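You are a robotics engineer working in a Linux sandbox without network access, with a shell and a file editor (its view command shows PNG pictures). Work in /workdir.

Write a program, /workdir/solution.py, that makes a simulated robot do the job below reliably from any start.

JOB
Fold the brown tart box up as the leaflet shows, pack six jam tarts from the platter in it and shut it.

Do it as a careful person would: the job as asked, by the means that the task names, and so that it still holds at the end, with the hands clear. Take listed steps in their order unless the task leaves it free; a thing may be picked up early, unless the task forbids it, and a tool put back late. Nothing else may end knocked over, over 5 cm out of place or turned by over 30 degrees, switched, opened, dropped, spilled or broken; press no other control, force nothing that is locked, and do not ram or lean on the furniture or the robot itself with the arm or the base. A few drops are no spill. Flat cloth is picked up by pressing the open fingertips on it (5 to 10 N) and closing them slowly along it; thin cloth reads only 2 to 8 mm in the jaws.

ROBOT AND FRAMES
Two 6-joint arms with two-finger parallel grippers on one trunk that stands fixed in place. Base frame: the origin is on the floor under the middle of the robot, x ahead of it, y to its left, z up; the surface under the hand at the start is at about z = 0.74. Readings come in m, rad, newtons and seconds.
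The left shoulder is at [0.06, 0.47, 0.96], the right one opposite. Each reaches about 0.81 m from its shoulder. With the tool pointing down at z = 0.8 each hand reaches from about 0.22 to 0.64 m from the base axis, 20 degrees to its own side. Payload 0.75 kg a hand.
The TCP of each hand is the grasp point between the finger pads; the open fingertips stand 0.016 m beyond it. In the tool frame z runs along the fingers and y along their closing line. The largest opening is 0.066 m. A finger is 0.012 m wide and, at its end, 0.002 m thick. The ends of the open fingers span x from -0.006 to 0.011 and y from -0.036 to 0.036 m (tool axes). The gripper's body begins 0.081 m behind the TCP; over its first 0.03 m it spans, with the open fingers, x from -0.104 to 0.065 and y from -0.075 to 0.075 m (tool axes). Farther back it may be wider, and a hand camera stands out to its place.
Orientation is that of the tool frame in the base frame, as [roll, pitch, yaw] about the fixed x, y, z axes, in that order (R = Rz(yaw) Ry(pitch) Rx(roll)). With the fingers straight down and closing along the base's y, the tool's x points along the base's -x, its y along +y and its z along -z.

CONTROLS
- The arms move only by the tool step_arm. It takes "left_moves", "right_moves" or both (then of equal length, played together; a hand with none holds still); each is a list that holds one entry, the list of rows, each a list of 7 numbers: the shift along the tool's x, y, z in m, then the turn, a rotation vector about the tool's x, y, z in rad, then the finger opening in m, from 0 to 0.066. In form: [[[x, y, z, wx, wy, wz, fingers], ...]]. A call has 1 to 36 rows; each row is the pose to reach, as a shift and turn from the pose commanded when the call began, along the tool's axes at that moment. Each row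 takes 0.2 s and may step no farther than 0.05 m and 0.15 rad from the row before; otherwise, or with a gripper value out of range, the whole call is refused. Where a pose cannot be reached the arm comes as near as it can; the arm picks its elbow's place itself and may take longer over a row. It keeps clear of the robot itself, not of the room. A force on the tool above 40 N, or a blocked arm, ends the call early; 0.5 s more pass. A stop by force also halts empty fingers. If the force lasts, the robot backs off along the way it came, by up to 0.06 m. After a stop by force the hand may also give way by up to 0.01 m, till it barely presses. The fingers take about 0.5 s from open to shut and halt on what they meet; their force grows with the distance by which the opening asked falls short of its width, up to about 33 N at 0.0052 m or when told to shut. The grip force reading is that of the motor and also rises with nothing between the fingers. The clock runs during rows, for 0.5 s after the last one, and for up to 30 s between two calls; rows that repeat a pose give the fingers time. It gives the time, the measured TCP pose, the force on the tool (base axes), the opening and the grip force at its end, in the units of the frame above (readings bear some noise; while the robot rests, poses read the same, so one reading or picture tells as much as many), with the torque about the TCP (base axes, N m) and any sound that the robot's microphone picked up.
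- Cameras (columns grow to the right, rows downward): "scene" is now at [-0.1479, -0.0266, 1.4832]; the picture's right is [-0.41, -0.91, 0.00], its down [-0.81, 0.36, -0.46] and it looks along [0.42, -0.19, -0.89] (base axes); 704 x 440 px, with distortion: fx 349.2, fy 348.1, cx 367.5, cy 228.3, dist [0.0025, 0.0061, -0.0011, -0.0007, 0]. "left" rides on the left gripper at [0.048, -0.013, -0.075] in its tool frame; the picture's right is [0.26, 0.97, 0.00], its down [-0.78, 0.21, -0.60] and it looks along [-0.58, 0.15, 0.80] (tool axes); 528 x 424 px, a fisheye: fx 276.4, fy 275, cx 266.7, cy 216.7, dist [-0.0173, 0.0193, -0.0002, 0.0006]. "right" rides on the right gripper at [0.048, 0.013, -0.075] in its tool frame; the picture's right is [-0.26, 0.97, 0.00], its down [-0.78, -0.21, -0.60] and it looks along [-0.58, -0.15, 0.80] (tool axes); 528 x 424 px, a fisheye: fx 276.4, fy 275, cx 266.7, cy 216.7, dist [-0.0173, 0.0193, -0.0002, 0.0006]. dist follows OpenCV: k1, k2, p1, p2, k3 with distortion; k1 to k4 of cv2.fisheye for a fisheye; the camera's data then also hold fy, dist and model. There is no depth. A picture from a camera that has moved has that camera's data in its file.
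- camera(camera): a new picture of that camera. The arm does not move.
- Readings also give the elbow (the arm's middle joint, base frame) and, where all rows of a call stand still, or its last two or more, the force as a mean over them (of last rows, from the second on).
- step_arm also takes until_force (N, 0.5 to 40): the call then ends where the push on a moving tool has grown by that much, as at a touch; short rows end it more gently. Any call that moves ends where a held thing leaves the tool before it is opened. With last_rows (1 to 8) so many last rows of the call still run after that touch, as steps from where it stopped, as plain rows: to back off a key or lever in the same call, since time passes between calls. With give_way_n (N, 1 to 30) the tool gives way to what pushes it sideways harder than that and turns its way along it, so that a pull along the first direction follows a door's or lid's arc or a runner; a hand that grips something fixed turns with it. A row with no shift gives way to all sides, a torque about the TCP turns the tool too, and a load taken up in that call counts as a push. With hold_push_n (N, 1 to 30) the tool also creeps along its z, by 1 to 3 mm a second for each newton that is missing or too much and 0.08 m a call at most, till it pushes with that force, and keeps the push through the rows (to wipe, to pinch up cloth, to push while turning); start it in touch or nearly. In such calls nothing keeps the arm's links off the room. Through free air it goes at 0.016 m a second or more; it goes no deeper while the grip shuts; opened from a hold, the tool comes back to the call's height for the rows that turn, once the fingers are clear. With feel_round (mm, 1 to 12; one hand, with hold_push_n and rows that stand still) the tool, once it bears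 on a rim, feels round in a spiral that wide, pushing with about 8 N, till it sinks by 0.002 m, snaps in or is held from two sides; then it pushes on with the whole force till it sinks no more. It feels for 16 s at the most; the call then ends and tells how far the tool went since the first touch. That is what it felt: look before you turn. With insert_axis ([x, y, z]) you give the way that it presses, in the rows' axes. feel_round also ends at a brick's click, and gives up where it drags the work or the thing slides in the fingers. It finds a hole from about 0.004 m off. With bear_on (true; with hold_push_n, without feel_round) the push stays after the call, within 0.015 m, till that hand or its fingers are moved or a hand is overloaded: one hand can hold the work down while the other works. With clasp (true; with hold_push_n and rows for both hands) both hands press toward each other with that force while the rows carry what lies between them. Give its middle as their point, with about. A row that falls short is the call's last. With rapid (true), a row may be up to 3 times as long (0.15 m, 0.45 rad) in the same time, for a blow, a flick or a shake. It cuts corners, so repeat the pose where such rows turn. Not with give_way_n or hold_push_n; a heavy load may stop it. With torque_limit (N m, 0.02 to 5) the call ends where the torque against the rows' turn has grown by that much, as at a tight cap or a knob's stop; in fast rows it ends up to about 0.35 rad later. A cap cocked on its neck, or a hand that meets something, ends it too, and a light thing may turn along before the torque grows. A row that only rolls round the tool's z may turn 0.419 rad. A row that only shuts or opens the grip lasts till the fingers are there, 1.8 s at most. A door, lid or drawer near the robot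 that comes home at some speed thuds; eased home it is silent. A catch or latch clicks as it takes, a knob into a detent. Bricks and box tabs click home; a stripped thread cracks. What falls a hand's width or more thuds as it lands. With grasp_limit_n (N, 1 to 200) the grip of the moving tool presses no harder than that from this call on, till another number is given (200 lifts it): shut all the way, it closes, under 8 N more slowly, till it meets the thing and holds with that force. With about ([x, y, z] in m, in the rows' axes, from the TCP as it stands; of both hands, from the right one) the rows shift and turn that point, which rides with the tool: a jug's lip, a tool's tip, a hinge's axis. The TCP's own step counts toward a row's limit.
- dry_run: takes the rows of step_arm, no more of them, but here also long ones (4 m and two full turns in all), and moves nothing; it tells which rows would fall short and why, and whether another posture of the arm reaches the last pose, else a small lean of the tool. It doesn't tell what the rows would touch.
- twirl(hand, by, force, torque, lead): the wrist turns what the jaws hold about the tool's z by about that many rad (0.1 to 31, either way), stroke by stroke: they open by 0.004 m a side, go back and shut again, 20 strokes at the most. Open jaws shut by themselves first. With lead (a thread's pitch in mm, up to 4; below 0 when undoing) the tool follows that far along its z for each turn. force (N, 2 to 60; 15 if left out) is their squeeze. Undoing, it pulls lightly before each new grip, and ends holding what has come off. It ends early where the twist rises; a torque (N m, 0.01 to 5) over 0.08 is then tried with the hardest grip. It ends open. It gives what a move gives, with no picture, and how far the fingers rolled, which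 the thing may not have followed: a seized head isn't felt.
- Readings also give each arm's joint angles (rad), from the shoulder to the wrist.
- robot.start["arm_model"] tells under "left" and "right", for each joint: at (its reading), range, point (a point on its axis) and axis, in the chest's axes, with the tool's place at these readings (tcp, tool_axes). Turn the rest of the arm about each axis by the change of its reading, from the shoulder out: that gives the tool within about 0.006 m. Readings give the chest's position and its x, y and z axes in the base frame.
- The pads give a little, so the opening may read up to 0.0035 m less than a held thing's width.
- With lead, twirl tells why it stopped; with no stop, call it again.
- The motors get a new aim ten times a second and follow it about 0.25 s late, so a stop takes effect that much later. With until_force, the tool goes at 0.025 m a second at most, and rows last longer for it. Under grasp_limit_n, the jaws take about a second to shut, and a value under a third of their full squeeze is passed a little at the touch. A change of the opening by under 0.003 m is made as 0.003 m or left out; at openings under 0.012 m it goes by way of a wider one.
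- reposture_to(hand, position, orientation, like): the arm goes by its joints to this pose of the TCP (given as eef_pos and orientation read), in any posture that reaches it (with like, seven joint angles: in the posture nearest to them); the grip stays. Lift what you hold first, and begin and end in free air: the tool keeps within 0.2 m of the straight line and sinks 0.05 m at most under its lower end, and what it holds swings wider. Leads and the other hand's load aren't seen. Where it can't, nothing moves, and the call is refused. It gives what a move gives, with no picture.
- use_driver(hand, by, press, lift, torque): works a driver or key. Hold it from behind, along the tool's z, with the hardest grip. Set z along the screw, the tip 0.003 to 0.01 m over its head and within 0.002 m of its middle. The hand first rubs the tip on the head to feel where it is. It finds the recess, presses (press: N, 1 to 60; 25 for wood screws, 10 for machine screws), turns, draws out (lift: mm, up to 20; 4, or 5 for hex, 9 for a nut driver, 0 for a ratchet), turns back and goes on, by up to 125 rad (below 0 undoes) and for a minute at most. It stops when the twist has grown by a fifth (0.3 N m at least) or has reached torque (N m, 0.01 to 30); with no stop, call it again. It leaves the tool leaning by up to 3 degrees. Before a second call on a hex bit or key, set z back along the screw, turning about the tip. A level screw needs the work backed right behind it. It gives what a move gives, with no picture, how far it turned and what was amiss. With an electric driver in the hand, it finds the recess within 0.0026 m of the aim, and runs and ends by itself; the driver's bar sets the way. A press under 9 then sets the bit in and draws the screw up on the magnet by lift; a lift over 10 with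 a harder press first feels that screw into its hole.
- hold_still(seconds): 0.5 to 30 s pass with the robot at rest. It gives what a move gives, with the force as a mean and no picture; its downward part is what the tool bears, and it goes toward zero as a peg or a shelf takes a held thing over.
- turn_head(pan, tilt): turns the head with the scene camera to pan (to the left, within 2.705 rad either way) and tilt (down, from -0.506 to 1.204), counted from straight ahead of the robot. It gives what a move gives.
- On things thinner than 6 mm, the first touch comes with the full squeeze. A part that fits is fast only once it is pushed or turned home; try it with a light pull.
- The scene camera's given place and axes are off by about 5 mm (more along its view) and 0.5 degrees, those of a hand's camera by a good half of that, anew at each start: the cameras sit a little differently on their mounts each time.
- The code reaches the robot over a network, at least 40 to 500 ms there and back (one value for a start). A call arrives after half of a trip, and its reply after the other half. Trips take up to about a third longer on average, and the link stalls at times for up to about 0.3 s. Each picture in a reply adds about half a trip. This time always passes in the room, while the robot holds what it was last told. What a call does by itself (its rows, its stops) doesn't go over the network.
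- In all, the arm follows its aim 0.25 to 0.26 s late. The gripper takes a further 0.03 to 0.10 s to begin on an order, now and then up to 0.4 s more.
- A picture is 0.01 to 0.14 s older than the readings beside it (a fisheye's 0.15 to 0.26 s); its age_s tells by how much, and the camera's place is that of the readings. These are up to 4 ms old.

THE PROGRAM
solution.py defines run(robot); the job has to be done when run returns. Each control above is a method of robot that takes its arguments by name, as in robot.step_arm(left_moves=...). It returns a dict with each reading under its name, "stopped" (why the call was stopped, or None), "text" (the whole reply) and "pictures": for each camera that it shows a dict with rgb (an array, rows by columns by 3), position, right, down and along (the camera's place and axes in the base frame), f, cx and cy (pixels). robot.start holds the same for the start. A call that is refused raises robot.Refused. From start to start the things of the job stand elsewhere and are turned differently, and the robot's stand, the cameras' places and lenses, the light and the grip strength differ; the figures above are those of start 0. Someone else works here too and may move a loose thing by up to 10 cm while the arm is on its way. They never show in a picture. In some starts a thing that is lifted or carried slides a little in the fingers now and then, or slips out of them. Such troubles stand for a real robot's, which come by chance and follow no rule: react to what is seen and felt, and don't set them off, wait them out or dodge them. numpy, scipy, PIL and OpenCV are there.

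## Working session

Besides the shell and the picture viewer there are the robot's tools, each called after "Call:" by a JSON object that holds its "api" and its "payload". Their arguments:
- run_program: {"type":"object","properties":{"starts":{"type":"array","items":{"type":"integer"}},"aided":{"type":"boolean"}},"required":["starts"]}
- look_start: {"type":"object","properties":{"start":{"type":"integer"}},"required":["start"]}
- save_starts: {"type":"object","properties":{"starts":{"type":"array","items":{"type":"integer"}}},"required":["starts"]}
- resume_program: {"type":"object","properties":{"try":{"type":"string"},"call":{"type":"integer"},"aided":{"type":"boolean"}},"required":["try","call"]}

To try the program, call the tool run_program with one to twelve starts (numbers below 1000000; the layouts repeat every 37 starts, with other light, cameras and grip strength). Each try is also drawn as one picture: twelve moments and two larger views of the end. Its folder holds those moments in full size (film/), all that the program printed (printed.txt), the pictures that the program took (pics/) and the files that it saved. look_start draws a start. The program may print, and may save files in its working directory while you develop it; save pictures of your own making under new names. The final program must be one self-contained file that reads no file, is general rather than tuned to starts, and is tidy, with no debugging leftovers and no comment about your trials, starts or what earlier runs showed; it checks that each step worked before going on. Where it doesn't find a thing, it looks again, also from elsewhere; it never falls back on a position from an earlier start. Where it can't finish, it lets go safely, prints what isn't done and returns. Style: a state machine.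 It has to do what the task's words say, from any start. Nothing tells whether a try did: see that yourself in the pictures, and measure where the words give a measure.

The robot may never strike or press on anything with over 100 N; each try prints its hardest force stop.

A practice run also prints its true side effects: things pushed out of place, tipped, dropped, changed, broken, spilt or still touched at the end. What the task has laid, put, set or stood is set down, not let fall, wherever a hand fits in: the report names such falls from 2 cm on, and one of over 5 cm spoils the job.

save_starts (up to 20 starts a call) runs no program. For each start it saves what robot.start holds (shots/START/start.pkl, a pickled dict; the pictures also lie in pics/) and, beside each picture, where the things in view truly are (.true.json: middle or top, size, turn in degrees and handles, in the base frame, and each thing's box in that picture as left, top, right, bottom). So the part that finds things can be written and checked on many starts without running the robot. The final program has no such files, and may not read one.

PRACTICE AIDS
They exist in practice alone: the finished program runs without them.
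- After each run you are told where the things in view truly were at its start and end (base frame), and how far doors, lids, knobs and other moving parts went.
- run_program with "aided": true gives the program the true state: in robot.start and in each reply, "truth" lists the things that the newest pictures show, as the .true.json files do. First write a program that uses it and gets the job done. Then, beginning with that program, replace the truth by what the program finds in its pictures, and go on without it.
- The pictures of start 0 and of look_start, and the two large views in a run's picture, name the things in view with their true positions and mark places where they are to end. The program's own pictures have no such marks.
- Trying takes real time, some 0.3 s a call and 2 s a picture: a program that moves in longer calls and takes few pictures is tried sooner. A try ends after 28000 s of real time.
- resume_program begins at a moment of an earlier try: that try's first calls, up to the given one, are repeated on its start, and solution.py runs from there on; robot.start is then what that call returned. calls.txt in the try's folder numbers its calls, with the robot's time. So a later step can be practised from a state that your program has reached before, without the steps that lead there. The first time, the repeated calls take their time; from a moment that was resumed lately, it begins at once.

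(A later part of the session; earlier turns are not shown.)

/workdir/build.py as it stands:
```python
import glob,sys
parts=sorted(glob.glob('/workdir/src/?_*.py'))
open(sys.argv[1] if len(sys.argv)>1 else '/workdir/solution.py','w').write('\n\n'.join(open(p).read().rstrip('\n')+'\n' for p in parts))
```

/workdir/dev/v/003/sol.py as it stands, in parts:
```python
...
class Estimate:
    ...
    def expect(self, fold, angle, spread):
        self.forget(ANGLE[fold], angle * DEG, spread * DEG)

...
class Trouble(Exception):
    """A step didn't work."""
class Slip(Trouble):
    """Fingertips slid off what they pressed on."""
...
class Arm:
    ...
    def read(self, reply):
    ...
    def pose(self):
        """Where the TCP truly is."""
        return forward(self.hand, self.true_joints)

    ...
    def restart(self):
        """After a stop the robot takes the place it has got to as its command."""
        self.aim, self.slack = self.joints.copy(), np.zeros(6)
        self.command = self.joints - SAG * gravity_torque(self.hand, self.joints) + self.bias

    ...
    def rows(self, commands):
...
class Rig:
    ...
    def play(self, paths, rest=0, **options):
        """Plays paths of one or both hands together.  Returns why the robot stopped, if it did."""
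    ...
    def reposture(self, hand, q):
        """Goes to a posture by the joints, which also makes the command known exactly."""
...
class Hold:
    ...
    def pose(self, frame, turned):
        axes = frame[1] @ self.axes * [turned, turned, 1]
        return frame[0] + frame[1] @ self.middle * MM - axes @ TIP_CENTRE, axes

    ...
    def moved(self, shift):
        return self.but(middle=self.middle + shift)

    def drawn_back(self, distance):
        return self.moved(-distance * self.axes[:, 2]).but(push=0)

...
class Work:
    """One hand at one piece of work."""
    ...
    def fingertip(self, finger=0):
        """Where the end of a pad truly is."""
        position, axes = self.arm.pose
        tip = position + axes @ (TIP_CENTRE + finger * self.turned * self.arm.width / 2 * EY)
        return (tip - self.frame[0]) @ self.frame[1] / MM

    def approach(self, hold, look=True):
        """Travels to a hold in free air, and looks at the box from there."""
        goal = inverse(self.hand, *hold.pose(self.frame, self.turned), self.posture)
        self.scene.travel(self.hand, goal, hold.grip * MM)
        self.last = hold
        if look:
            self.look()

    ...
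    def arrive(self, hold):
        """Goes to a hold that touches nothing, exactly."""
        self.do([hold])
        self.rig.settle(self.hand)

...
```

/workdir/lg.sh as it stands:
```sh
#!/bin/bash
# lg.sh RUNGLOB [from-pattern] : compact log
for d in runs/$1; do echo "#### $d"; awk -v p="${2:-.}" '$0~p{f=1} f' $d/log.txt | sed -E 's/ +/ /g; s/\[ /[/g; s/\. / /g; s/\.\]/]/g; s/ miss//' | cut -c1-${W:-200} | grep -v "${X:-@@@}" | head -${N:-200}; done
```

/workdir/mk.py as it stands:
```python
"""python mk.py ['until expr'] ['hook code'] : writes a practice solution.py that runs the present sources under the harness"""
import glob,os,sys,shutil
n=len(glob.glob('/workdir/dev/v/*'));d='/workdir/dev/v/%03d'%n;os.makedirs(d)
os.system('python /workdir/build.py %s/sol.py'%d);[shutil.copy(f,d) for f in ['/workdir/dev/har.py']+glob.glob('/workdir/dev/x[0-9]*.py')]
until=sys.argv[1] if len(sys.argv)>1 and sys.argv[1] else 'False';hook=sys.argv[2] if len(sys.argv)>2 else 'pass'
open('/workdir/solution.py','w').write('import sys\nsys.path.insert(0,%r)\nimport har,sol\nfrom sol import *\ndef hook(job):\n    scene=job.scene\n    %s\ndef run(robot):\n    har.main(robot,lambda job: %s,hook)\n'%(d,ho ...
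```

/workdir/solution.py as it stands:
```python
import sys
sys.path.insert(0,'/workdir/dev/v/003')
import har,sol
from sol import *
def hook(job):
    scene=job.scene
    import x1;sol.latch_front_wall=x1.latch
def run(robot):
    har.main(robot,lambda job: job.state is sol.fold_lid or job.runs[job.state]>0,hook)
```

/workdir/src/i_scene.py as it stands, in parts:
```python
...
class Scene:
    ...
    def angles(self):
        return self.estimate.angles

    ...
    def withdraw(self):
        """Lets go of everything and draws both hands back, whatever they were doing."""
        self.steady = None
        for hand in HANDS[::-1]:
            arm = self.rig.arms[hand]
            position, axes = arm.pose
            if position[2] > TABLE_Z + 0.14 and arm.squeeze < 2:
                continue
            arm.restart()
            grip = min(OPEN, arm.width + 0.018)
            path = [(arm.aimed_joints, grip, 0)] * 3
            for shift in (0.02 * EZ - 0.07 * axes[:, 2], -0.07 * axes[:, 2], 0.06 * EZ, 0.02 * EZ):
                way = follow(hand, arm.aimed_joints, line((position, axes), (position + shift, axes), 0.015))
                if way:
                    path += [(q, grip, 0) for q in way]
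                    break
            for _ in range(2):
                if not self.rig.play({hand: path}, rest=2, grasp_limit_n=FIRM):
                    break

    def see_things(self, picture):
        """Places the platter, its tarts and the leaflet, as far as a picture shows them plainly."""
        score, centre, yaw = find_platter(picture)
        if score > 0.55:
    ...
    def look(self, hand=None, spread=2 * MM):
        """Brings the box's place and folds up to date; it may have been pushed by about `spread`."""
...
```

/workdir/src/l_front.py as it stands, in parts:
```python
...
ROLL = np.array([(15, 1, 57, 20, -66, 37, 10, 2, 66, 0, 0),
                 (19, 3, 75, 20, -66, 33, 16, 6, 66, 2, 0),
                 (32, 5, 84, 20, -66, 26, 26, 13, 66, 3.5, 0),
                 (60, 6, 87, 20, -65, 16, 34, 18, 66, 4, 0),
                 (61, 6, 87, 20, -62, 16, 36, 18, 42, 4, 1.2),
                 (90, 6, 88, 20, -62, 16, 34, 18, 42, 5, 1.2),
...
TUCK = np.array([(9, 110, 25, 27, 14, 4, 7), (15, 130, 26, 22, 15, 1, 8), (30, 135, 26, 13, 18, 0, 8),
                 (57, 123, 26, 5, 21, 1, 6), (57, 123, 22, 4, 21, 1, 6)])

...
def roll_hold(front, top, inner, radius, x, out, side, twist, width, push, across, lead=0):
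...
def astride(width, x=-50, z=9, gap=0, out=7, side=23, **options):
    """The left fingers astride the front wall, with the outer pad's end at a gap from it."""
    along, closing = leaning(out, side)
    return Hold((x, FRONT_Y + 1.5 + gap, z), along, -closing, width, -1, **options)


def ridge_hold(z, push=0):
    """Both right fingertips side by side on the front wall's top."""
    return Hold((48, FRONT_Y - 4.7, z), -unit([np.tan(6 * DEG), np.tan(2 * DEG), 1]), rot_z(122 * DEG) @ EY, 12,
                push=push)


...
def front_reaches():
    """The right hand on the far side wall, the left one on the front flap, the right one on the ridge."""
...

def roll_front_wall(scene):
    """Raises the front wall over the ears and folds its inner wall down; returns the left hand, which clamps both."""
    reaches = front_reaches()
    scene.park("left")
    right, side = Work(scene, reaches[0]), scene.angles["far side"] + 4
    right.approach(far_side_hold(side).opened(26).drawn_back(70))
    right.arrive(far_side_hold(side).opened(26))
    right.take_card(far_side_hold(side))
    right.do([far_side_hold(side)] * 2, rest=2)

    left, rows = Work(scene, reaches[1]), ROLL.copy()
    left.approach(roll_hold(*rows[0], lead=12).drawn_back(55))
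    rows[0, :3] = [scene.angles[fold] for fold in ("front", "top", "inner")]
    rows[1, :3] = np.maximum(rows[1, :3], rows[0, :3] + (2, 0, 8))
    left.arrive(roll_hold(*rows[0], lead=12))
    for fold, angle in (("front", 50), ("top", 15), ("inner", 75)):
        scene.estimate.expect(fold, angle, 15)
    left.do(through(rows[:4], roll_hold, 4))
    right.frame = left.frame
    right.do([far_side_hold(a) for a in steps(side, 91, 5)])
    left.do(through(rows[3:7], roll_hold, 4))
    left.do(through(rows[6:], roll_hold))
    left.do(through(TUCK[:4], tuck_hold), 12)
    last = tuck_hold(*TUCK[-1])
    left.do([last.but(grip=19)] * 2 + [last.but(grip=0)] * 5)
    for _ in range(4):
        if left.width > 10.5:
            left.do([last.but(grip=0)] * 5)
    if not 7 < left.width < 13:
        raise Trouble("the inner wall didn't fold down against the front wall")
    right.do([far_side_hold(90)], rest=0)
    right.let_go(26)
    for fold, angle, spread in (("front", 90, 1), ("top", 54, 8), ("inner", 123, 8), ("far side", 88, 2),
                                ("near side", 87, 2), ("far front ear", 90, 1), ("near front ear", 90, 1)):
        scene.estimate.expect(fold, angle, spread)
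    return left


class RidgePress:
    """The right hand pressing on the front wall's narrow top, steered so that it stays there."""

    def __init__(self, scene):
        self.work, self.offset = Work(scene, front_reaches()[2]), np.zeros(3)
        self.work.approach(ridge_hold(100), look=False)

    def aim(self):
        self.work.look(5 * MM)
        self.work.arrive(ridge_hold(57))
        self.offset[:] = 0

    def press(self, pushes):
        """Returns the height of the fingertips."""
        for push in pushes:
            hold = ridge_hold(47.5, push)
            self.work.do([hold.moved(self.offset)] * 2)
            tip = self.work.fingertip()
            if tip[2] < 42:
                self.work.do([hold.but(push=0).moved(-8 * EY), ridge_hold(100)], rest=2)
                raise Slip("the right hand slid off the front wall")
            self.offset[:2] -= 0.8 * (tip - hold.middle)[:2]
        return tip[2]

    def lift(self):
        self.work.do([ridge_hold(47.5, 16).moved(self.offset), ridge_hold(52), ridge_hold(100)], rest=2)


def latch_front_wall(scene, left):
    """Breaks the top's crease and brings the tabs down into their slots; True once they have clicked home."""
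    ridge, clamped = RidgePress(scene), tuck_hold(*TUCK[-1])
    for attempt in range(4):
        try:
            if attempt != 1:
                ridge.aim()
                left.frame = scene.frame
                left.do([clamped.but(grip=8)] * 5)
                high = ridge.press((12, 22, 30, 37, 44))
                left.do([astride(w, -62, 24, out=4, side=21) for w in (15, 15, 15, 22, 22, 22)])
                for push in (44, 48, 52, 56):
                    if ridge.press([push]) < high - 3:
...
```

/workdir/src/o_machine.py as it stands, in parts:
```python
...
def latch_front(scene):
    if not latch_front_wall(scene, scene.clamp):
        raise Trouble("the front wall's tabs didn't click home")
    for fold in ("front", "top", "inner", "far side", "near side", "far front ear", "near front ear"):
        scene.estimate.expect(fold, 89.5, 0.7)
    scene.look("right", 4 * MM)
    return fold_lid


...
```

```bash
cd /workdir; python - <<'E'
p='src/l_front.py';s=open(p).read()
a=s.index("class RidgePress:")
s=s[:a]+'''class RidgePress:
    """The right hand pressing on the front wall's narrow top, steered so that it stays there."""

    def __init__(self, scene):
        self.work, self.offset = Work(scene, front_reaches()[2]), np.zeros(3)
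        self.work.approach(ridge_hold(100), look=False)

    def land(self):
        self.work.look(5 * MM)
        self.work.arrive(ridge_hold(57))
        self.offset[:] = 0
        self.press(12, 22, 30)

    def press(self, *pushes):
        for push in pushes:
            hold = ridge_hold(47.5, push)
            self.work.do([hold.moved(self.offset)] * 2)
            tip = self.work.fingertip()
            if tip[2] < 42:
                self.work.do([hold.but(push=0).moved(-8 * EY), ridge_hold(100)], rest=2)
                raise Slip("the right hand slid off the front wall")
            self.offset[:2] = np.clip(self.offset[:2] - 0.8 * (tip - hold.middle)[:2], -5, 5)

    def lift(self):
        self.work.do([ridge_hold(47.5, 16).moved(self.offset), ridge_hold(52), ridge_hold(100)], rest=2)


def latch_front_wall(scene, left):
    """Works the tabs down into their slots; True once they have clicked home.

    While the right hand presses, each squeeze of the left brings the tabs over the slots and each easing lets
    them sink."""
    ridge, firm = RidgePress(scene), astride(9.8, out=3, grip=0)
    scene.rig.heard = ""
    for landing in range(3):
        try:
            ridge.land()
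            left.frame = scene.frame
            if landing == 0:
                width = left.width + 6
                left.do([astride(width, -62, 24, out=4, side=21)] * 3)
                left.do([astride(width, -56, 16, 1, 3, push=-5 * EZ), astride(width, gap=1, out=3, push=-5 * EZ)], rest=2)
            for pushes in ((37, 44), (44,), (48,), (52,), (52,)):
                if "click" not in scene.rig.heard:
                    left.do([firm] * 6)
                    ridge.press(*pushes)
                    left.do([astride(12, out=3)] * 4)
            if "click" in scene.rig.heard:
                left.do([astride(30, gap=8)] * 3)
                ridge.press(48, 54)
                ridge.lift()
                left.do([astride(30, gap=8).drawn_back(70)], rest=2)
                return True
            left.do([firm] * 6)
            ridge.lift()
        except Slip:
            left.do([left.last.but(grip=0)] * 4)
    return False
'''
s=s.replace('''(57, 123, 26, 5, 21, 1, 6), (57, 123, 22, 4, 21, 1, 6)])''','''(57, 123, 26, 5, 21, 1, 7), (57, 123, 22, 4, 21, 1, 10)])''')
s=s.replace('''    for _ in range(4):
        if left.width > 10.5:
            left.do([last.but(grip=0)] * 5)
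    if not 7 < left.width < 13:''','''    for _ in range(5):
        if left.width > 10.5:
            left.do([last.but(grip=0)] * 5)
    if not 7 < left.width < 17:''')
s=s.replace('''    rows[1, :3] = np.maximum(rows[1, :3], rows[0, :3] + (2, 0, 8))
''','''    rows[1:, :3] = np.maximum(rows[1:, :3], rows[0, :3] + (2, 0, 8))
''')
s=s.replace('''(("front", 90, 1), ("top", 54, 8), ("inner", 123, 8), ("far side", 88, 2),''','''(("front", 90, 1), ("top", 55, 3), ("inner", 123, 3), ("far side", 88, 2),''')
open(p,'w').write(s)

p='src/o_machine.py';s=open(p).read()
s=s.replace('''    for fold in ("front", "top", "inner", "far side", "near side", "far front ear", "near front ear"):
        scene.estimate.expect(fold, 89.5, 0.7)
    scene.look("right", 4 * MM)
    return fold_lid
''','''    for fold, angle, spread in (("front", 89, 12), ("top", 85, 2), ("inner", 94, 2), ("far side", 89, 5),
                                ("near side", 89, 5)):
        scene.estimate.expect(fold, angle, spread)
    scene.look("right", 4 * MM)
    if scene.angles["front"] < 80:
        raise Trouble("the front wall sprang open again")
    for fold in ("front", "far side", "near side", "far front ear", "near front ear"):
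        scene.estimate.expect(fold, 89.2, 0.5)
    return fold_lid
''')
open(p,'w').write(s)

p='src/i_scene.py';s=open(p).read()
s=s.replace('''            arm.restart()
            grip = min''','''            arm.aim = arm.joints.copy()
            grip = min''')
s=s.replace('''                if not self.rig.play({hand: path}, rest=2, grasp_limit_n=FIRM):
                    break
''','''                if not self.rig.play({hand: path}, rest=2, grasp_limit_n=FIRM):
                    break
        for hand, arm in self.rig.arms.items():
            if arm.pose[0][2] > TABLE_Z + 0.06:
                self.rig.reposture(hand, arm.aimed_joints)
''')
open(p,'w').write(s)
E
cat src/m_lid.py src/n_tarts.py
```

```text
# ---------------------------------------------------------------- the lid's wings and flap

RAISED = {"back": 25, "lid": -2}        # about how the lid stands once its crease is broken


def brace_reach():
    """The left fingertips, wide apart, on the front wall's top."""
    hold = Hold((-20, 100.5 - 5.15 * cosd(26), 46 + 5.15 * sind(26)), (0, -sind(26), -cosd(26)), EX, 64, push=32)
    return Reach("left", [hold.drawn_back(70), hold], ways=(-1,))


def held_fold(panel, point, along, angles, stages):
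    """Holds that grip a panel as it stands and carry it through stages of the folds."""
    holds = [on_panel(panel, angles, point, along)]
    for stage in stages:
        total = sum(abs(stage[fold] - angles.get(fold, 0)) for fold in stage)
        for t in [*steps(0, 1, 6 / max(total, 6)), 1]:
            part = {fold: (1 - t) * angles.get(fold, 0) + t * stage[fold] for fold in stage}
            holds.append(on_panel(panel, {**angles, **part}, point, along))
        angles = {**angles, **stage}
    return holds


def wing_twist(s):
    """Folding a wing in the air, from its end, far enough for it to be hemmed."""
    wing = SIDES[s] + " wing"
    return lambda angles: held_fold(wing, (s * (WING_X + 26), -310, 0), (-sind(10), cosd(10), 0), angles,
                                    [{"back": 45, wing: 10}, {wing: 114}, {wing: 57, "back": angles["back"]}])


def flap_fold(angles):
    """Folding the flap only so far that it will still press on the front wall and keep the lid shut."""
    return held_fold("flap", (20, -355, 0), EY, angles,
                     [{"flap": 40}, {"back": 10, "flap": 75}, {"flap": 102}, {"flap": 56, "back": 14}])


def lid_lift(angles):
    """Raising the lid by its far wing, so that it stands off the table."""
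    return held_fold("far wing", (WING_X + 20, -255, 0), (-cosd(50), sind(50), 0), angles, [{"back": 88}, {"back": 24}])


def held_reach(holds):
    first = holds[0].opened(28)
    return Reach("right", [first.drawn_back(50), first] + holds[4::5])


def fold_by_grip(scene, holds_for, results):
    """Grips a panel of the lid, carries it through its holds and lets go; `results` are the folds to expect."""
    work = Work(scene, held_reach(holds_for(scene.angles)))
    work.approach(holds_for(scene.angles)[0].opened(28).drawn_back(50))
    holds = holds_for(scene.angles)
    work.arrive(holds[0].opened(28))
    work.take_card(holds[0])
    for fold, (angle, spread) in results.items():
        scene.estimate.expect(fold, angle, spread)
    work.carry(holds[1:])
    work.let_go(28, 55)
    scene.look("right", 3 * MM)


def hem_hold(s, angle, push=PIN, z=3.5, extra=0):
    """One fingertip pins the lid, the other presses the wing over."""
    skew = -20 * (s > 0)
    tip, edge = (radius * heading(angle) + 1.5 * heading(angle - 90) + (40, -1.5) for radius in (25, 35.5))
    lean = min(np.arctan2(tip[1], tip[0]) / DEG, np.interp(angle, (70, 120), (4, 36)))
    width = (edge if angle < 90 + lean else tip) @ heading(lean)
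    hold = Seam(s * WING_X, -255, s * EX).hold(-40, z + 5 * abs(sind(skew)), lean, min(66, width + extra), push=push)
    return hold.swung(hold.middle, hold.axes[:, 1], skew)


def hem_reach(s):
    return Reach("right", [hem_hold(s, 57, 0, 110, 9), hem_hold(s, 57, extra=9), hem_hold(s, 120), hem_hold(s, 174)])


def hem_wing(scene, s, most):
    """Presses a wing nearly flat onto the lid, so that it stays square and finds its way into the tray."""
    wing = SIDES[s] + " wing"
    work = Work(scene, hem_reach(s))
    work.approach(hem_hold(s, scene.angles[wing], 0, 110, 9))
    angle = min(scene.angles[wing], 85)
    work.do([hem_hold(s, angle, 0, 8, 9)], step=0.012)
    scene.estimate.expect("back", 1, 4)
    scene.estimate.expect("lid", 0, 2)
    work.do([hem_hold(s, angle, 0, 4, 9)] + [hem_hold(s, angle, extra=9)] * 2
            + [hem_hold(s, a) for a in steps(angle, most, 4)], rest=2)
    scene.estimate.expect(wing, 90, 9)
    work.do([hem_hold(s, a) for a in steps(most, 85, 7)]
            + [hem_hold(s, 85, push, z, 9) for push, z in ((PIN / 2, 3.5), (0, 6), (0, 100))], rest=2)
    scene.look("right", 3 * MM)


def lid_reaches(frame):
    return ([brace_reach(), held_reach(flap_fold(RAISED)), held_reach(lid_lift({"far wing": 92}))]
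            + [reach for s in SIDES for reach in (held_reach(wing_twist(s)(RAISED)), hem_reach(s))])


# ---------------------------------------------------------------- shutting the lid
# `swing` is the lid's whole turn from flat: 90 when upright and 180 when shut.

def lid_frame(swing):
    """The lid's hinge, the way along the lid and its outer face's normal; the back wall rises first."""
    back = min(swing, 90)
    return (np.array([0, BACK_Y - 43.4 * cosd(back), 1.5 + 43.4 * sind(back)]),
            np.array([0, -cosd(swing), sind(swing)]), np.array([0, -sind(swing), -cosd(swing)]))


def behind_lid(swing, gap=0):
    """The right fingertips pushing the lid from behind."""
    (hinge, along, normal), dip = lid_frame(swing), np.interp(swing, (20, 180), (38, 85))
    radius, x = np.interp(swing, (110, 150), (168, 130)), np.interp(swing, (90, 150), (0, 40))
    fingers = unit([-np.tan(10 * DEG), cosd(dip), -sind(dip)])
    gap += (1.5 + (193.5 - radius) * np.tan(np.clip(dip + 22 - swing, 0, 50) * DEG)
            + 5 * abs(tool_axes(fingers, EX)[:, 0] @ normal))
    return Hold(hinge + radius * along + x * EX + gap * normal, fingers, EX, 24)


def over_flap(swing, radius, gap=0, push=0, width=40):
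    """One left fingertip on the lid, the other in front of the flap at a radius from the lid's hinge."""
    (hinge, along, normal), (fingers, closing) = lid_frame(swing), leaning(20, 12)
    tip = hinge + (radius - width * closing @ along) * along + (2.5 + gap) * normal - 35 * EX
    return Hold(tip, fingers, closing, width, -1, push=push)


def backstop(gap):
    return Hold((-30, BACK_Y - 6.2 - gap, 32), (0, sind(25), -cosd(25)), EX, 60)


def shut_reaches():
    """The right hand behind the lid, the left one over the flap, the right one behind the back wall."""
    return [Reach("right", [behind_lid(12).drawn_back(50)] + [behind_lid(a) for a in (12, 50, 90, 120, 158)]),
            Reach("left", [over_flap(158, 224, 8).moved((0, 15, 25)), over_flap(165, 222), over_flap(172, 178),
                           over_flap(180, 214)]),
            Reach("right", [backstop(15).drawn_back(60), backstop(0)])]


def swing_lid_over(scene):
    """The right hand swings the lid over, the left one takes it, the right one backs the box; returns both."""
    reaches, estimate = shut_reaches(), scene.estimate
    right = Work(scene, reaches[0])
    right.approach(behind_lid(12).drawn_back(50))
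    right.arrive(behind_lid(12))
    for fold in ("back", "lid"):
        estimate.expect(fold, 40, 25)
    right.do([behind_lid(a) for a in steps(12, 158, 5)])
    estimate.expect("back", 90, 1.5)
    estimate.expect("lid", 68, 5)
    scene.let_box_go()
    left = Work(scene, reaches[1])
    left.approach(reaches[1].holds[0])
    if scene.angles["back"] + scene.angles["lid"] < 148:
        raise Trouble("the lid didn't come over")
    left.arrive(over_flap(158, 224, 8))
    left.do([over_flap(a, 222) for a in (158, 162, 165)])
    right.do([behind_lid(158, 15), behind_lid(158).moved((0, -40, 50))])
    estimate.expect("lid", 76, 3)
    right = Work(scene, reaches[2])
    right.approach(reaches[2].holds[0], look=False)
    right.arrive(backstop(8))
    right.do([backstop(0)])
    return left, right


def tuck_flap(left):
    """Bends the flap in and lowers it behind the front wall; True once it is in."""
    offset = np.zeros(3)
    for radius in (188, 185, 182, 179):
        for r in (radius + 12, radius + 3, radius, radius)[2 * (radius < 188):]:
            hold = over_flap(165, r)
            left.do([hold.moved(offset)], step=0.005)
            offset += 0.9 * (hold.middle - left.fingertip()) * (1, 1, 0)
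        left.do([over_flap(a, radius).moved(offset) for a in steps(165, 172.5, 1.1)])
        if left.fingertip()[2] < left.last.middle[2] + 6:
            return True
        left.do([over_flap(165, radius).moved(offset)], step=0.01)
    return False


def press_lid_home(left, swing=172.5):
    left.do([over_flap(swing, 214)], step=0.008)
    left.do([over_flap(a, 214) for a in steps(swing, 180, 2)] + [over_flap(180, 214, push=20)] * 2, rest=2)
    left.do([over_flap(180, 214, 3), over_flap(180, 214, 3).moved((0, 30, 80))], rest=2)
# ---------------------------------------------------------------- the tarts
# Spots are where a tart's foot stands, in the base frame.

BOX_SPOTS = [(x, y) for y in (-55, -1, 53) for x in (37, -37)]
GENTLE = 4          # the squeeze for a tart
CARRY_HEIGHT = 54


def box_spot(scene, x, y):
    origin, axes = scene.frame
    return origin + axes @ (x, y, 3) * MM


def packed(scene, spot):
    """Whether a tart stands in the box, clear of where the wings and the flap come down."""
    x, y, _ = scene.in_box_frame(spot)
    return abs(x) < 60 and -69 < y < 63


def find_all_tarts(scene):
    """With the hands out of the way, looks for tarts on the platter, in the box and on the bench."""
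    scene.park(*HANDS)
    scene.look()
    found = []
    for gaze in GAZES:
        if gaze is not GAZES[0]:
            scene.rig.turn_head(gaze)
        picture = scene.rig.picture("scene")
        scene.see_things(picture)
        for spot in find_tarts(picture, (0.15, -0.7), (0.8, 0.6), TABLE_Z + PLATTER_HEIGHT):
            in_box = abs(scene.in_box_frame(spot)[:2]).max() < 90
            height = 3 * MM if in_box else PLATTER_HEIGHT * (scene.platter.distance(spot) < 0.002)
            spot = picture.eye + (spot + TART_HEIGHT * EZ - picture.eye) * (
                (TABLE_Z + height + TART_HEIGHT - picture.eye[2]) / (spot[2] + TART_HEIGHT - picture.eye[2]))
            if scene.leaflet is None or scene.leaflet.distance(spot) > 0.01:
                if all(np.linalg.norm((spot - other)[:2]) > 0.035 for other in found):
                    found.append(spot - TART_HEIGHT * EZ)
        if len(found) >= 6:
            break
    if gaze is not GAZES[0]:
        scene.rig.turn_head(GAZES[0])
    scene.tarts = found[:6]


def tart_hold(spot, bearing, lean, width, grip=None, lift=0):
    """The fingers about a tart, leaning toward a bearing."""
    out = rot_z(bearing) @ EX
    along = -(cosd(lean) * EZ + sind(lean) * out)
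    return Hold((spot - BASE[0]) / MM + (12.5 + lift) * EZ + 7.5 * along, along, cross(EZ, out), width, grip=grip)


class Move:
    """How one hand carries a tart from one spot to another."""

    def __init__(self, hand, start, end, bearings, lean):
        self.hand, self.start, self.end, self.bearings, self.lean = hand, start, end, bearings, lean

    def at_start(self, width, grip=None, lift=0):
        return tart_hold(self.start, self.bearings[0], self.lean, width, grip, lift)

    def at_end(self, width, grip=None, lift=0):
        return tart_hold(self.end, self.bearings[1], self.lean, width, grip, lift)

    def aloft(self):
        return [at(50, 0, CARRY_HEIGHT - (spot[2] - TABLE_Z) / MM)
                for at, spot in ((self.at_start, self.start), (self.at_end, self.end))]

    def reach(self):
        return Reach(self.hand, [self.at_start(66, lift=70), self.at_start(66), *self.aloft(), self.at_end(58, lift=1),
                                 self.at_end(58, lift=70)])

    def blocks(self, scene):
        others = [Tart(spot) for spot in scene.tarts if np.linalg.norm(spot - self.start) > 0.03]
        return [SHOULDER_PLATE] + [scene.leaflet] * bool(scene.leaflet) + box_blocks(scene.estimate.poses())[1:] + others


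def plan_move(scene, hand, start, end, steepest):
    """The most upright way for a hand to carry a tart between two spots; None if there is none."""
    square = scene.estimate.place[2] + SIDE[hand] * np.pi / 2
    toward = [np.arctan2(*(shoulder(hand) - spot)[1::-1]) for spot in (start, end)]
    for lean in [lean for lean in (0, 10, 17, 24, 31, 37) if lean <= steepest]:
        options = []
        for bearings in itertools.product(*((square, (square + way) / 2, way) for way in toward)):
            move = Move(hand, start, end, bearings, lean)
            best = move.reach().posture(BASE, move.blocks(scene), spare=0.003, gap=0.001)
            options += [(best[0], move)] if best else []
        if options:
            return max(options, key=lambda option: option[0])[1]
    return None


def next_move(scene):
    """Fills the spots that the left hand can't reach first, handing tarts on by way of spots that both reach."""
    def vacant(spot, room=0.047):
        return all(np.linalg.norm((spot - tart)[:2]) > room for tart in scene.tarts)

    def from_left(spot):
        return np.linalg.norm(spot - shoulder("left"))

    free = sorted(filter(vacant, (box_spot(scene, *spot) for spot in BOX_SPOTS)), key=from_left, reverse=True)
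    if not free:
        raise Trouble("there is no room for another tart in the box")
    loose = sorted((spot for spot in scene.tarts if not packed(scene, spot)), key=from_left, reverse=True)
    waiting = [spot for spot in scene.tarts if packed(scene, spot) and from_left(spot) < from_left(free[0]) - 0.02]
    on_platter = [scene.platter.centre + scene.platter.axes @ (x, y, PLATTER_HEIGHT)
                  for x in (-0.05, 0, 0.05) for y in np.linspace(-0.1, 0.1, 5)]
    relays = free[:0:-1][:2] + sorted((spot for spot in on_platter if vacant(spot, 0.07)),
                                      key=lambda spot: np.linalg.norm(spot - shoulder("right")))[:2]
    for steepest in (24, 31, 37):
        for hand, starts in (("left", loose), ("right", loose + waiting)):
            for start in starts:
                move = plan_move(scene, hand, start, free[0], steepest)
                if move:
                    return move
        for relay in relays:
            if plan_move(scene, "right", relay, free[0], steepest):
                for start in loose:
                    move = plan_move(scene, "left", start, relay, steepest)
                    if move:
                        return move
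    raise Trouble("no hand can bring a tart to its place")


def spot_tart(scene, hand, spot):
    """Where the hand's camera shows the tart that should stand at a spot."""
    found = find_tarts(scene.rig.picture(hand), spot[:2] - 0.07, spot[:2] + 0.07, spot[2])
    found = [tart for tart in found if np.linalg.norm(tart - spot) < 0.028]
    if not found:
        raise Trouble("a tart isn't where it should be")
    return found[0]


def move_tart(scene, move):
    hand, other = move.hand, scene.rig.arms[OTHER[move.hand]]
    if not move.reach().posture(BASE, [SHOULDER_PLATE], scene.other_arm(hand), gap=0.04):
        scene.park(other.hand)
    work = Work(scene, move.reach(), BASE, move.blocks(scene))
    work.approach(move.at_start(66, lift=70), look=False)
    scene.tarts = [spot for spot in scene.tarts if spot is not move.start]
    move.start = spot_tart(scene, hand, move.start)
    work.arrive(move.at_start(66, lift=28))
    work.do([move.at_start(66)])
    work.do([move.at_start(50, 0)] * 6, GENTLE)
    if not 36 < work.width < 52:
        raise Trouble("a tart slipped from the fingers")
    work.carry(move.aloft() + [move.at_end(50, 0, 25)], GENTLE, step=0.03)
    miss = (work.fingertip() - work.last.middle) * (1, 1, 0)
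    work.carry([move.at_end(50, 0, lift).moved(-miss) for lift in (20, 8, 0.5)], GENTLE)
    if work.width < 30:
        raise Trouble("a tart slipped from the fingers")
    work.do([move.at_end(58, lift=0.5).moved(-miss)] * 3 + [move.at_end(58, lift=70)], rest=2)
    scene.tarts.append(spot_tart(scene, hand, move.end))


def pack_reaches(frame):
    corner = Hold((-37, 53, 8), (0, -sind(24), -cosd(24)), EX, 58)
    return [Reach("left", [corner.moved(70 * EZ), corner]), brace_reach()] + shut_reaches()
```

```bash
cd /workdir; python - <<'E'
p='src/l_front.py';s=open(p).read()
s=s.replace('''def roll_front_wall(scene):''','''def roll_rows(angles):
    """The rows of the roll, begun from the folds as they stand."""
    rows = ROLL.copy()
    rows[0, :3] = [angles[fold] for fold in ("front", "top", "inner")]
    rows[1:, :3] = np.maximum(rows[1:, :3], rows[0, :3] + (2, 0, 8))
    for lean in (5, 6, 7):
        rows[:3, lean] = np.interp(rows[:3, :3].sum(1), ROLL[:4, :3].sum(1), ROLL[:4, lean])
    return rows


def roll_front_wall(scene):''')
s=s.replace('''    left, rows = Work(scene, reaches[1]), ROLL.copy()
    left.approach(roll_hold(*rows[0], lead=12).drawn_back(55))
    rows[0, :3] = [scene.angles[fold] for fold in ("front", "top", "inner")]
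    rows[1:, :3] = np.maximum(rows[1:, :3], rows[0, :3] + (2, 0, 8))
''','''    left = Work(scene, reaches[1])
    left.approach(roll_hold(*roll_rows(scene.angles)[0], lead=12).drawn_back(55))
    rows = roll_rows(scene.angles)
''')
open(p,'w').write(s)
E
python mk.py "job.runs[job.state]>9"; ls runs/139_start5/ck; tail -3 runs/139_start5/calls.txt | cut -c1-200
```

```text
/workdir/dev/v/004
0326_548.2_close_front.pkl
0365_629.2_latch_front.pkl
0402_669.5_fold_lid.pkl
400 669.8 s camera
401 670.1 s camera
402 670.4 s camera
```

Call:
{"api": "resume_program", "payload": {"try": "139_start5", "call": 402, "aided": true}}

```text
start 5: the program ran to its end; ended at 1191 s after 261 calls; force stops 0; side effects: none; picture: runs/140_start5/film.png
truly, at the start (base frame, m): brown tart box middle [0.441, -0.23, 0.741], turned -170.0 degrees; jam tart middle [0.372, 0.073, 0.761], turned -71.0 degrees; brown tart box inside top [0.441, -0.232, 0.743], turned -170.0 degrees; jam tart middle [0.465, 0.156, 0.761], turned -12.0 degrees; jam tart middle [0.288, 0.162, 0.761], turned -46.0 degrees; jam tart middle [0.458, 0.07, 0.761], turned -48.0 degrees; jam tart middle [0.28, 0.08, 0.761], turned -58.0 degrees; jam tart middle [0.372, 0.16, 0.761], turned -88.0 degrees; platter middle [0.373, 0.117, 0.745], turned -92.0 degrees; brown tart box right front ear middle [0.303, -0.127, 0.741], turned to 0.0 degrees (shut 90.0, open 0.0); brown tart box wall top middle [0.416, -0.084, 0.741], turned to 0.0 degrees (shut 90.0, open 0.0); brown tart box front wall middle [0.42, -0.109, 0.741], turned to -0.0 degrees (shut 90.0, open 0.0); brown tart box inner wall middle [0.412, -0.06, 0.741], turned to 0.0 degrees (shut 90.0, open 0.0); brown tart box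 right side middle [0.324, -0.25, 0.741], turned to 0.0 degrees (shut 90.0, open 0.0); brown tart box left front ear middle [0.536, -0.087, 0.741], turned to 0.0 degrees (shut 90.0, open 0.0); brown tart box left side middle [0.557, -0.211, 0.741], turned to 0.0 degrees (shut 90.0, open 0.0)
truly, at the end (base frame, m): brown tart box middle [0.403, -0.147, 0.741], turned 177.0 degrees; jam tart middle [0.434, -0.199, 0.754], turned -59.0 degrees; brown tart box inside top [0.403, -0.149, 0.743], turned 177.0 degrees; jam tart middle [0.362, -0.198, 0.754], turned -106.0 degrees; jam tart middle [0.44, -0.147, 0.754], turned -31.0 degrees; jam tart middle [0.364, -0.147, 0.754], turned -39.0 degrees; jam tart middle [0.439, -0.096, 0.754], turned -25.0 degrees; jam tart middle [0.367, -0.097, 0.754], turned -95.0 degrees; brown tart box lid flap middle [0.398, -0.245, 0.982], turned to -2.4 degrees (shut 90.0, open 0.0); brown tart box right lid wing middle [0.307, -0.241, 0.87], turned to 90.8 degrees (shut 90.0, open 0.0); brown tart box lid middle [0.398, -0.262, 0.87], turned to 49.7 degrees (shut 90.0, open 0.0); brown tart box left lid wing middle [0.489, -0.249, 0.87], turned to 93.8 degrees (shut 90.0, open 0.0); brown tart box right back ear middle [0.326, -0.243, 0.763], turned to 88.0 degrees (shut 90.0, open 0.0); brown tart box back wall middle [0.398, -0.263, 0.758], turned to 49.1 degrees (shut 90.0, open 0.0); brown tart box left back ear middle [0.471, -0.25, 0.763], turned to 86.7 degrees (shut 90.0, open 0.0); brown tart box right side middle [0.306, -0.143, 0.763], turned to 88.8 degrees (shut 90.0, open 0.0)
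truly, parts that move: brown tart box right front ear turns from 90 (shut) to 0 (open) degrees: 0 at the start, 0 to 91.1 on the way, 89.5 at the end; brown tart box wall top turns from 90 (shut) to 0 (open) degrees: 0 at the start, 0 to 84.9 on the way, 84.5 at the end; brown tart box front wall turns from 90 (shut) to 0 (open) degrees: -0 at the start, -0 to 90.7 on the way, 89.3 at the end; brown tart box inner wall turns from 90 (shut) to 0 (open) degrees: 0 at the start, 0 to 126.9 on the way, 94.5 at the end; brown tart box right side turns from 90 (shut) to 0 (open) degrees: 0 at the start, 0 to 90.9 on the way, 88.8 at the end; brown tart box left front ear turns from 90 (shut) to 0 (open) degrees: 0 at the start, 0 to 90 on the way, 89.5 at the end; brown tart box left side turns from 90 (shut) to 0 (open) degrees: 0 at the start, 0 to 91 on the way, 88.8 at the end; brown tart box lid flap turns from 90 (shut) to 0 (open) degrees: 0.2 at the start, -46.4 to 55.4 on the way, -2.4 at the end
```

```bash
cd /workdir; X="  do \| do " ./lg.sh "140_*"
```

```text
#### runs/140_start5
 402 670.4 resumed /workdir/runs/139_start5/ck/0402_669.5_fold_lid.pkl 670.4
 402 670.4 == fold_lid
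 402 670.4 > move_box [405 -155 0]
 407 681.6 fit sr [100 89] at [428.2 -193.8 -5.4] err [1.2 4.2 -0.4] fro89/89 top90/85 inn90/94 bac25/23 fs89/89 ffe89/90 fbe86/86 ns89 nfe90 nbe86/87
 417 695.2 fit sr [100 95] at [404.8 -151.7 -1.5] err [2.8 4.3 -1.5] fro89/89 top90/85 inn90/94 bac25/23 fs89/89 ffe89/90 fbe86/86 ns89 nfe90 nbe86/87
 417 695.2 > hold_box_down
 421 704.4 fit sl [99 98] at [403 -152.1 -0.9] err [1 3.9 -0.9] fro89/89 top90/85 inn90/94 bac25 fs89/89 ffe89/90 fbe86 ns89/89 nfe90/90 nbe86
 427 713.2 > fold_by_grip
 430 716.9 fit sr [100 56] at [404.1 -153.1 -1 ] err [2.1 2.9 -1 ] fro89/90 top89/85 inn90/94 bac25 fs89/89 ffe89/90 fbe86 ns89/89 nfe90/90 nbe86
 441 737.9 fit sr [100 90] at [402.7 -155.4 -1 ] err [1.7 2.6 0 ] fro89/89 top90/85 inn90/94 bac27 fla-3/-1 fs89/89 ffe89/90 fbe86 fw53/55 ns89/89 nfe90/90 nbe86
 441 737.9 == fold_lid
 441 737.9 > hold_box_down
 441 737.9 > fold_by_grip
 444 743.8 fit sr [100 76] at [401.3 -154.9 -1 ] err [0.3 3.1 -0 ] fro89/89 top90/85 inn90/94 bac28 lid-3/-1 fs89/89 ffe89 fbe86 fw53 ns89/89 nfe90 nbe86
 455 765.4 fit sr [100 69] at [400.6 -155.9 -1 ] err [-0.4 3.1 1 ] fro89/89 top90/85 inn90/94 bac28 lid-4/-4 fla-15/-14 fs89/89 ffe89 fbe86 fw53 ns89/89 nfe90 nbe86 nw53/54
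 455 765.4 == fold_lid
 455 765.4 > hold_box_down
 455 765.4 > fold_by_grip
 458 770.6 fit sr [100 96] at [400.5 -155.6 -0.9] err [-0.5 3.4 1.1] fro89/89 top89/85 inn90/94 bac27 lid-3/-4 fla-14/-14 fs89/89 ffe89 fbe86 fw53 ns89/89 nfe90/90 nbe86 nw53
 469 791.8 fit sr [100 88] at [401.8 -155.5 -1.1] err [0.8 3.5 -0.1] fro89/89 top89/85 inn90/94 bac14 fla47/48 fs89/89 ffe89/90 fbe86 fw53 ns89/89 nfe90/90 nbe86 nw53
 469 791.8 == fold_lid
 469 791.8 > hold_box_down
 469 791.8 > hem_wing 1
 472 798.0 fit sr [100 86] at [403.2 -155.1 -1.2] err [2.2 3.9 -0.2] fro89/89 top89/85 inn90/94 bac13 fla48/48 fs89/89 ffe89/90 fbe86 fw53/55 ns89/89 nfe90/90 nbe86 nw53
 477 814.5 fit sr [97 98] at [402.9 -155.8 -1.2] err [1.9 3.2 0.8] fro89/89 top89/85 inn90/94 fla48/48 fs89/89 ffe89 fbe86 fw87/88 ns89/89 nfe90 nbe86 nw52
 477 814.5 == fold_lid
 477 814.5 > hold_box_down
 477 814.5 > hem_wing -1
 480 818.4 fit sr [96 87] at [401.6 -155.1 -0.8] err [0.6 3.9 1.2] fro89/89 top89/85 inn90/94 fla48 fs89/89 ffe89 fbe86 fw87 ns89/89 nfe90/90 nbe86 nw53/54
 485 835.6 fit sr [100 91] at [401 -155.3 -0.8] err [0 3.7 1.2] fro89/90 top89/85 inn89/94 fla48/48 fs89 ffe89 fbe86 fw87 ns89/89 nfe90/90 nbe86 nw90/92
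 485 835.6 == fold_lid
 485 835.6 > hold_box_down
 485 835.6 > fold_by_grip
 488 840.8 fit sr [100 69] at [401.6 -156 -1.1] err [0.6 3 0.9] fro89/90 top89/85 inn89/94 fla48/48 fs89/89 ffe89 fbe86 fw87/88 ns89/89 nfe90/90 nbe86 nw91
 498 858.9 fit sr [100 88] at [401.7 -157.1 -1.7] err [1.7 2.9 0.3] fro89/89 top89/85 inn89/94 bac19 fla48/48 fs89/89 ffe89 fbe86 fw86/87 ns89/89 nfe90 nbe86 nw91
 498 858.9 == fold_lid
 498 858.9 > hold_box_down
 498 858.9 > hem_wing 1
 501 863.9 fit sr [100 98] at [402.1 -156.1 -1.7] err [2.1 3.9 0.3] fro89/89 top89/85 inn89/94 bac19 fla48/48 fs89/89 ffe89 fbe86 fw86/87 ns89/89 nfe90 nbe86 nw91
 506 879.1 fit sr [100 98] at [402.2 -156.6 -1.5] err [2.2 3.4 0.5] fro89/89 top89/85 inn89/94 fla48/48 fs89/89 ffe89 fbe86 fw95/95 ns89/89 nfe90 nbe86 nw90
 506 879.1 == fold_lid
 506 879.1 > hold_box_down
 506 879.1 > fold_by_grip
 510 888.7 fit sr [100 98] at [401.3 -156 -1.4] err [1.3 4 0.6] fro89/89 top89/85 inn89/94 fla48/48 fs89/89 ffe89/90 fbe86 fw95/95 ns89/89 nfe90/90 nbe86 nw91
 520 907.1 fit sr [100 93] at [401.4 -156.3 -1.6] err [1.4 3.7 0.4] fro89/89 top89/85 inn89/94 bac19 fla48/48 fs89 ffe89/90 fbe86 fw96/95 ns89/89 nfe90/90 nbe86 nw91
 520 907.1 == fold_lid
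 520 907.1 == pack_tarts
 521 911.0 == count_tarts
 524 919.6 fit s [100] at [400.8 -156 -1.5] err [0.8 4 0.5] fro89 top89 inn89 bac19/20 fla48/48 fs89 ffe89 fbe86/87 fw96/95 ns89/89 nfe90 nbe86/88 nw91/92
 525 919.6 == place_tart
 525 919.6 > move_tart
 526 927.1 > spot_tart right [369.7 75.4 750 ]
 527 927.1 < spot_tart [371.5 75.8 750 ] [372 73 761]
 537 946.8 > spot_tart right [436.3 -212 743 ]
 538 946.8 < spot_tart [433.1 -206.9 743 ] [432 -210 754]
 538 946.8 == place_tart
 538 946.8 > move_tart
 540 954.7 > spot_tart right [278.7 81.3 750 ]
 541 954.7 < spot_tart [280.3 81.3 750 ] [280 80 761]
 551 974.4 > spot_tart right [362.4 -210 743 ]
 552 974.4 < spot_tart [360.6 -206.4 743 ] [359 -208 754]
 552 974.4 == place_tart
 552 974.4 > move_tart
 554 981.1 > spot_tart right [456.1 73.2 750 ]
 555 981.1 < spot_tart [458 73.5 750 ] [458 70 761]
 565 1001.0 > spot_tart right [437.7 -158 743 ]
 566 1001.0 < spot_tart [437.3 -152.2 743 ] [436 -156 754]
 566 1001.0 == place_tart
 566 1001.0 > move_tart
 567 1004.7 > spot_tart right [285.8 163.6 750 ]
 568 1004.7 < spot_tart [286.9 164.4 750 ] [288 162 761]
 574 1019.8 > spot_tart right [363.8 -156.1 743 ]
 575 1019.8 < spot_tart [361.2 -153.1 743 ] [360 -156 754]
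 575 1019.8 == place_tart
 575 1019.8 > move_tart
 577 1029.1 > spot_tart left [462 159.3 750 ]
 578 1029.1 < spot_tart [464.9 159.4 750 ] [465 157 761]
 587 1047.9 > spot_tart left [365.2 -102.1 743 ]
 588 1047.9 < spot_tart [370.9 -100.5 743 ] [369 -102 754]
 588 1047.9 == place_tart
 588 1047.9 > move_tart
 590 1057.5 > spot_tart right [370.9 -100.5 743 ]
 591 1057.5 < spot_tart [370 -100.1 743 ] [369 -102 754]
 600 1073.7 > spot_tart right [439.1 -104 743 ]
 601 1073.7 < spot_tart [437.8 -102.1 743 ] [437 -105 754]
 601 1073.7 == place_tart
 601 1073.7 > move_tart
 603 1082.7 > spot_tart left [368.9 162.4 750 ]
 604 1082.7 < spot_tart [371 163.3 750 ] [372 161 761]
 612 1099.9 > spot_tart left [365.2 -102.1 743 ]
 613 1099.9 < spot_tart [367.5 -101.9 743 ] [366 -104 754]
 613 1099.9 == place_tart
 613 1099.9 == count_tarts
 615 1105.5 fit s [100] at [401.1 -151.6 -1.9] err [0.1 2.4 0.1] fro89 top89 inn89 bac19/19 fla48/48 fs89 ffe89 fbe86/86 fw96/95 ns89/89 nfe90 nbe86/88 nw91/92
 616 1105.5 == shut_lid
 616 1105.5 > hold_box_down
 619 1112.0 fit sl [100 100] at [401.7 -151 -2.1] err [0.7 3 -0.1] fro89/89 top89/85 inn89/94 bac19 fla48/48 fs89/89 ffe89 fbe86 fw96 ns89/89 nfe90 nbe86/88 nw91
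 625 1120.9 > swing_lid_over
 628 1125.6 fit sr [100 95] at [401.2 -151.1 -2.1] err [0.2 2.9 -0.1] fro89/90 top89/85 inn89/94 bac20 fla48/48 fs89/89 ffe89/90 fbe86 fw96/95 ns89/89 nfe90/90 nbe86 nw91
 638 1145.9 fit sl [98 50] at [402.6 -153.7 -1.6] err [-2.4 3.3 -1.6] fro89/89 top89/85 inn89/94 bac90 lid66/71* fla48/-6* fs89/89 ffe89/90 fbe86 fw96/94 ns89 nfe90 nbe86 nw91
 649 1162.3 > tuck_flap
 654 1170.7 < tuck_flap True
 654 1170.7 > press_lid_home
 658 1179.2 == check_lid
 660 1179.2 fit sl [71 59] at [403.4 -143.7 -2.4] err [0.4 3.3 0.6] fro89/89 top89/84 inn89/94* bac89/84 lid95/73* fla90/-3* fs89 ffe89 fbe86 fw96 ns89 nfe90/90 nbe86/89 nw91
 660 1179.2 fit sl [72 57] at [403.6 -144 -2.5] err [0.6 3 0.5] fro89/89 top89/84 inn89/94* bac89/84 lid95/73* fla90/-3* fs89 ffe89 fbe86 fw96 ns89 nfe90/90 nbe86/89 nw91
 663 1190.2 fit s [79] at [403.2 -143 -2.4] err [0.2 4 0.6] fro89 top89 inn89 bac89/49* lid95/50* fla90/-2* fs89 ffe89 fbe86/87 fw96/94 ns89/89 nfe90 nbe86/88 nw91/91
 663 1190.2 END
```

```bash
cd /workdir; ./lg.sh "140_*" "== shut_lid" | grep -v fit; ls runs/140_start5/pics | tail -12; ls runs/140_start5/film; cat dev/mont.py
```

```text
#### runs/140_start5
 616 1105.5 == shut_lid
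 616 1105.5 > hold_box_down
 620 1114.6 do l hold_box_down 1763 [-0.5 -1.3 1.6] w 65.9/64 sq 0 F [-2 2 0]
 625 1120.9 do l hold_box_down 1764 [0.1 0.9 0.1] w 65.6/64 sq 0 F [-5 4 20]
 625 1120.9 > swing_lid_over
 629 1128.1 do r swing_lid_over 2224 [4.9 -7.7 5.4] w 24.0/24 sq 0 F [-0 -4 19]
 634 1139.8 do r swing_lid_over 2227 [-4.4 1.4 -0.9] w 24.0/24 sq 0 F [-5 -3 1]
 635 1142.1 do l lift_off 1339 [1.9 2.1 0 ] w 65.9/64 sq 0 F [3 -4 -1]
 639 1148.6 do l swing_lid_over 2235 [-0.7 -1.1 0.6] w 40.0/40 sq 0 F [-3 5 0]
 644 1154.8 do l swing_lid_over 2236 [0.9 0.2 1.6] w 40.0/40 sq 0 F [-0 -1 3]
 645 1156.3 do r swing_lid_over 2237 [-2.9 -1 -0.6] w 24.0/24 sq 0 F [4 2 -1]
 647 1160.0 do r swing_lid_over 2241 [-2.4 0.1 -1.4] w 60.2/60 sq 0 F [-2 -1 1]
 649 1162.3 do r swing_lid_over 2242 [0.3 -0.7 -0.9] w 60.2/60 sq 0 F [-3 -3 1]
 649 1162.3 > tuck_flap
 650 1164.3 do l tuck_flap 2252 [6 2.9 2.2] w 40.3/40 sq 1 F [-2 8 2]
 651 1165.8 do l tuck_flap 2252 [11.9 6.3 3.4] w 40.3/40 sq 1 F [-2 8 4]
 652 1167.2 do l tuck_flap 2252 [15.6 7.1 3.9] w 40.3/40 sq 2 F [-0 8 3]
 653 1168.3 do l tuck_flap 2252 [16.3 7.1 4.4] w 40.6/40 sq 2 F [5 -3 0]
 654 1170.7 do l tuck_flap 2254 [14.2 7.2 2.9] w 40.3/40 sq 2 F [1 3 4]
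 654 1170.7 < tuck_flap True
 654 1170.7 > press_lid_home
 655 1172.6 do l press_lid_home 2262 [-3.5 -5.1 3.6] w 40.6/40 sq 1 F [3 -6 -0]
 656 1175.0 do l press_lid_home 2263 [-1.3 -6.9 14.6] w 39.7/40 sq 0 F [-4 4 19]
 657 1177.1 do l press_lid_home 2264 [0 -0.3 0 ] w 40.0/40 sq 0 F [3 -5 -0]
 658 1179.2 do r shut_lid 2612 [0.7 -0.5 0.5] w 60.2/60 sq 0 F [-0 -0 -2]
 658 1179.2 == check_lid
 663 1190.2 END
683_right.json
683_right.png
692_scene.json
692_scene.png
693_left.json
693_left.png
714_scene.json
714_scene.png
715_left.json
715_left.png
718_scene.json
718_scene.png
00_545s.png
01_642s.png
02_705s.png
03_744s.png
04_792s.png
05_819s.png
06_864s.png
07_907s.png
08_970s.png
09_1106s.png
10_1146s.png
11_1191s.png
import sys,glob
from PIL import Image, ImageDraw
def mont(files,cols=3,scale=1.0,out='/tmp/m.png'):
    ims=[Image.open(f).convert('RGB') for f in files]
    w=int(max(i.width for i in ims)*scale);h=int(max(i.height for i in ims)*scale)
    W=Image.new('RGB',(w*cols,h*((len(ims)+cols-1)//cols)))
    for k,(i,f) in enumerate(zip(ims,files)):
        i=i.resize((int(i.width*scale),int(i.height*scale)),Image.LANCZOS); ImageDraw.Draw(i).text((3,3),f.split('/')[-1],fill=(255,255,0))
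        W.paste(i,(w*(k%cols),h*(k//cols)))
    W.save(out)
if __name__=='__main__':
    mont(sys.argv[3:],int(sys.argv[1]),float(sys.argv[2]))
```

```bash
cd /workdir; d=runs/140_start5; python dev/mont.py 3 0.8 $d/pics/683_right.png $d/pics/692_scene.png $d/pics/693_left.png $d/pics/714_scene.png $d/pics/715_left.png $d/pics/718_scene.png $d/film/09* $d/film/10* $d/film/11*
```

```text
(no output)
```

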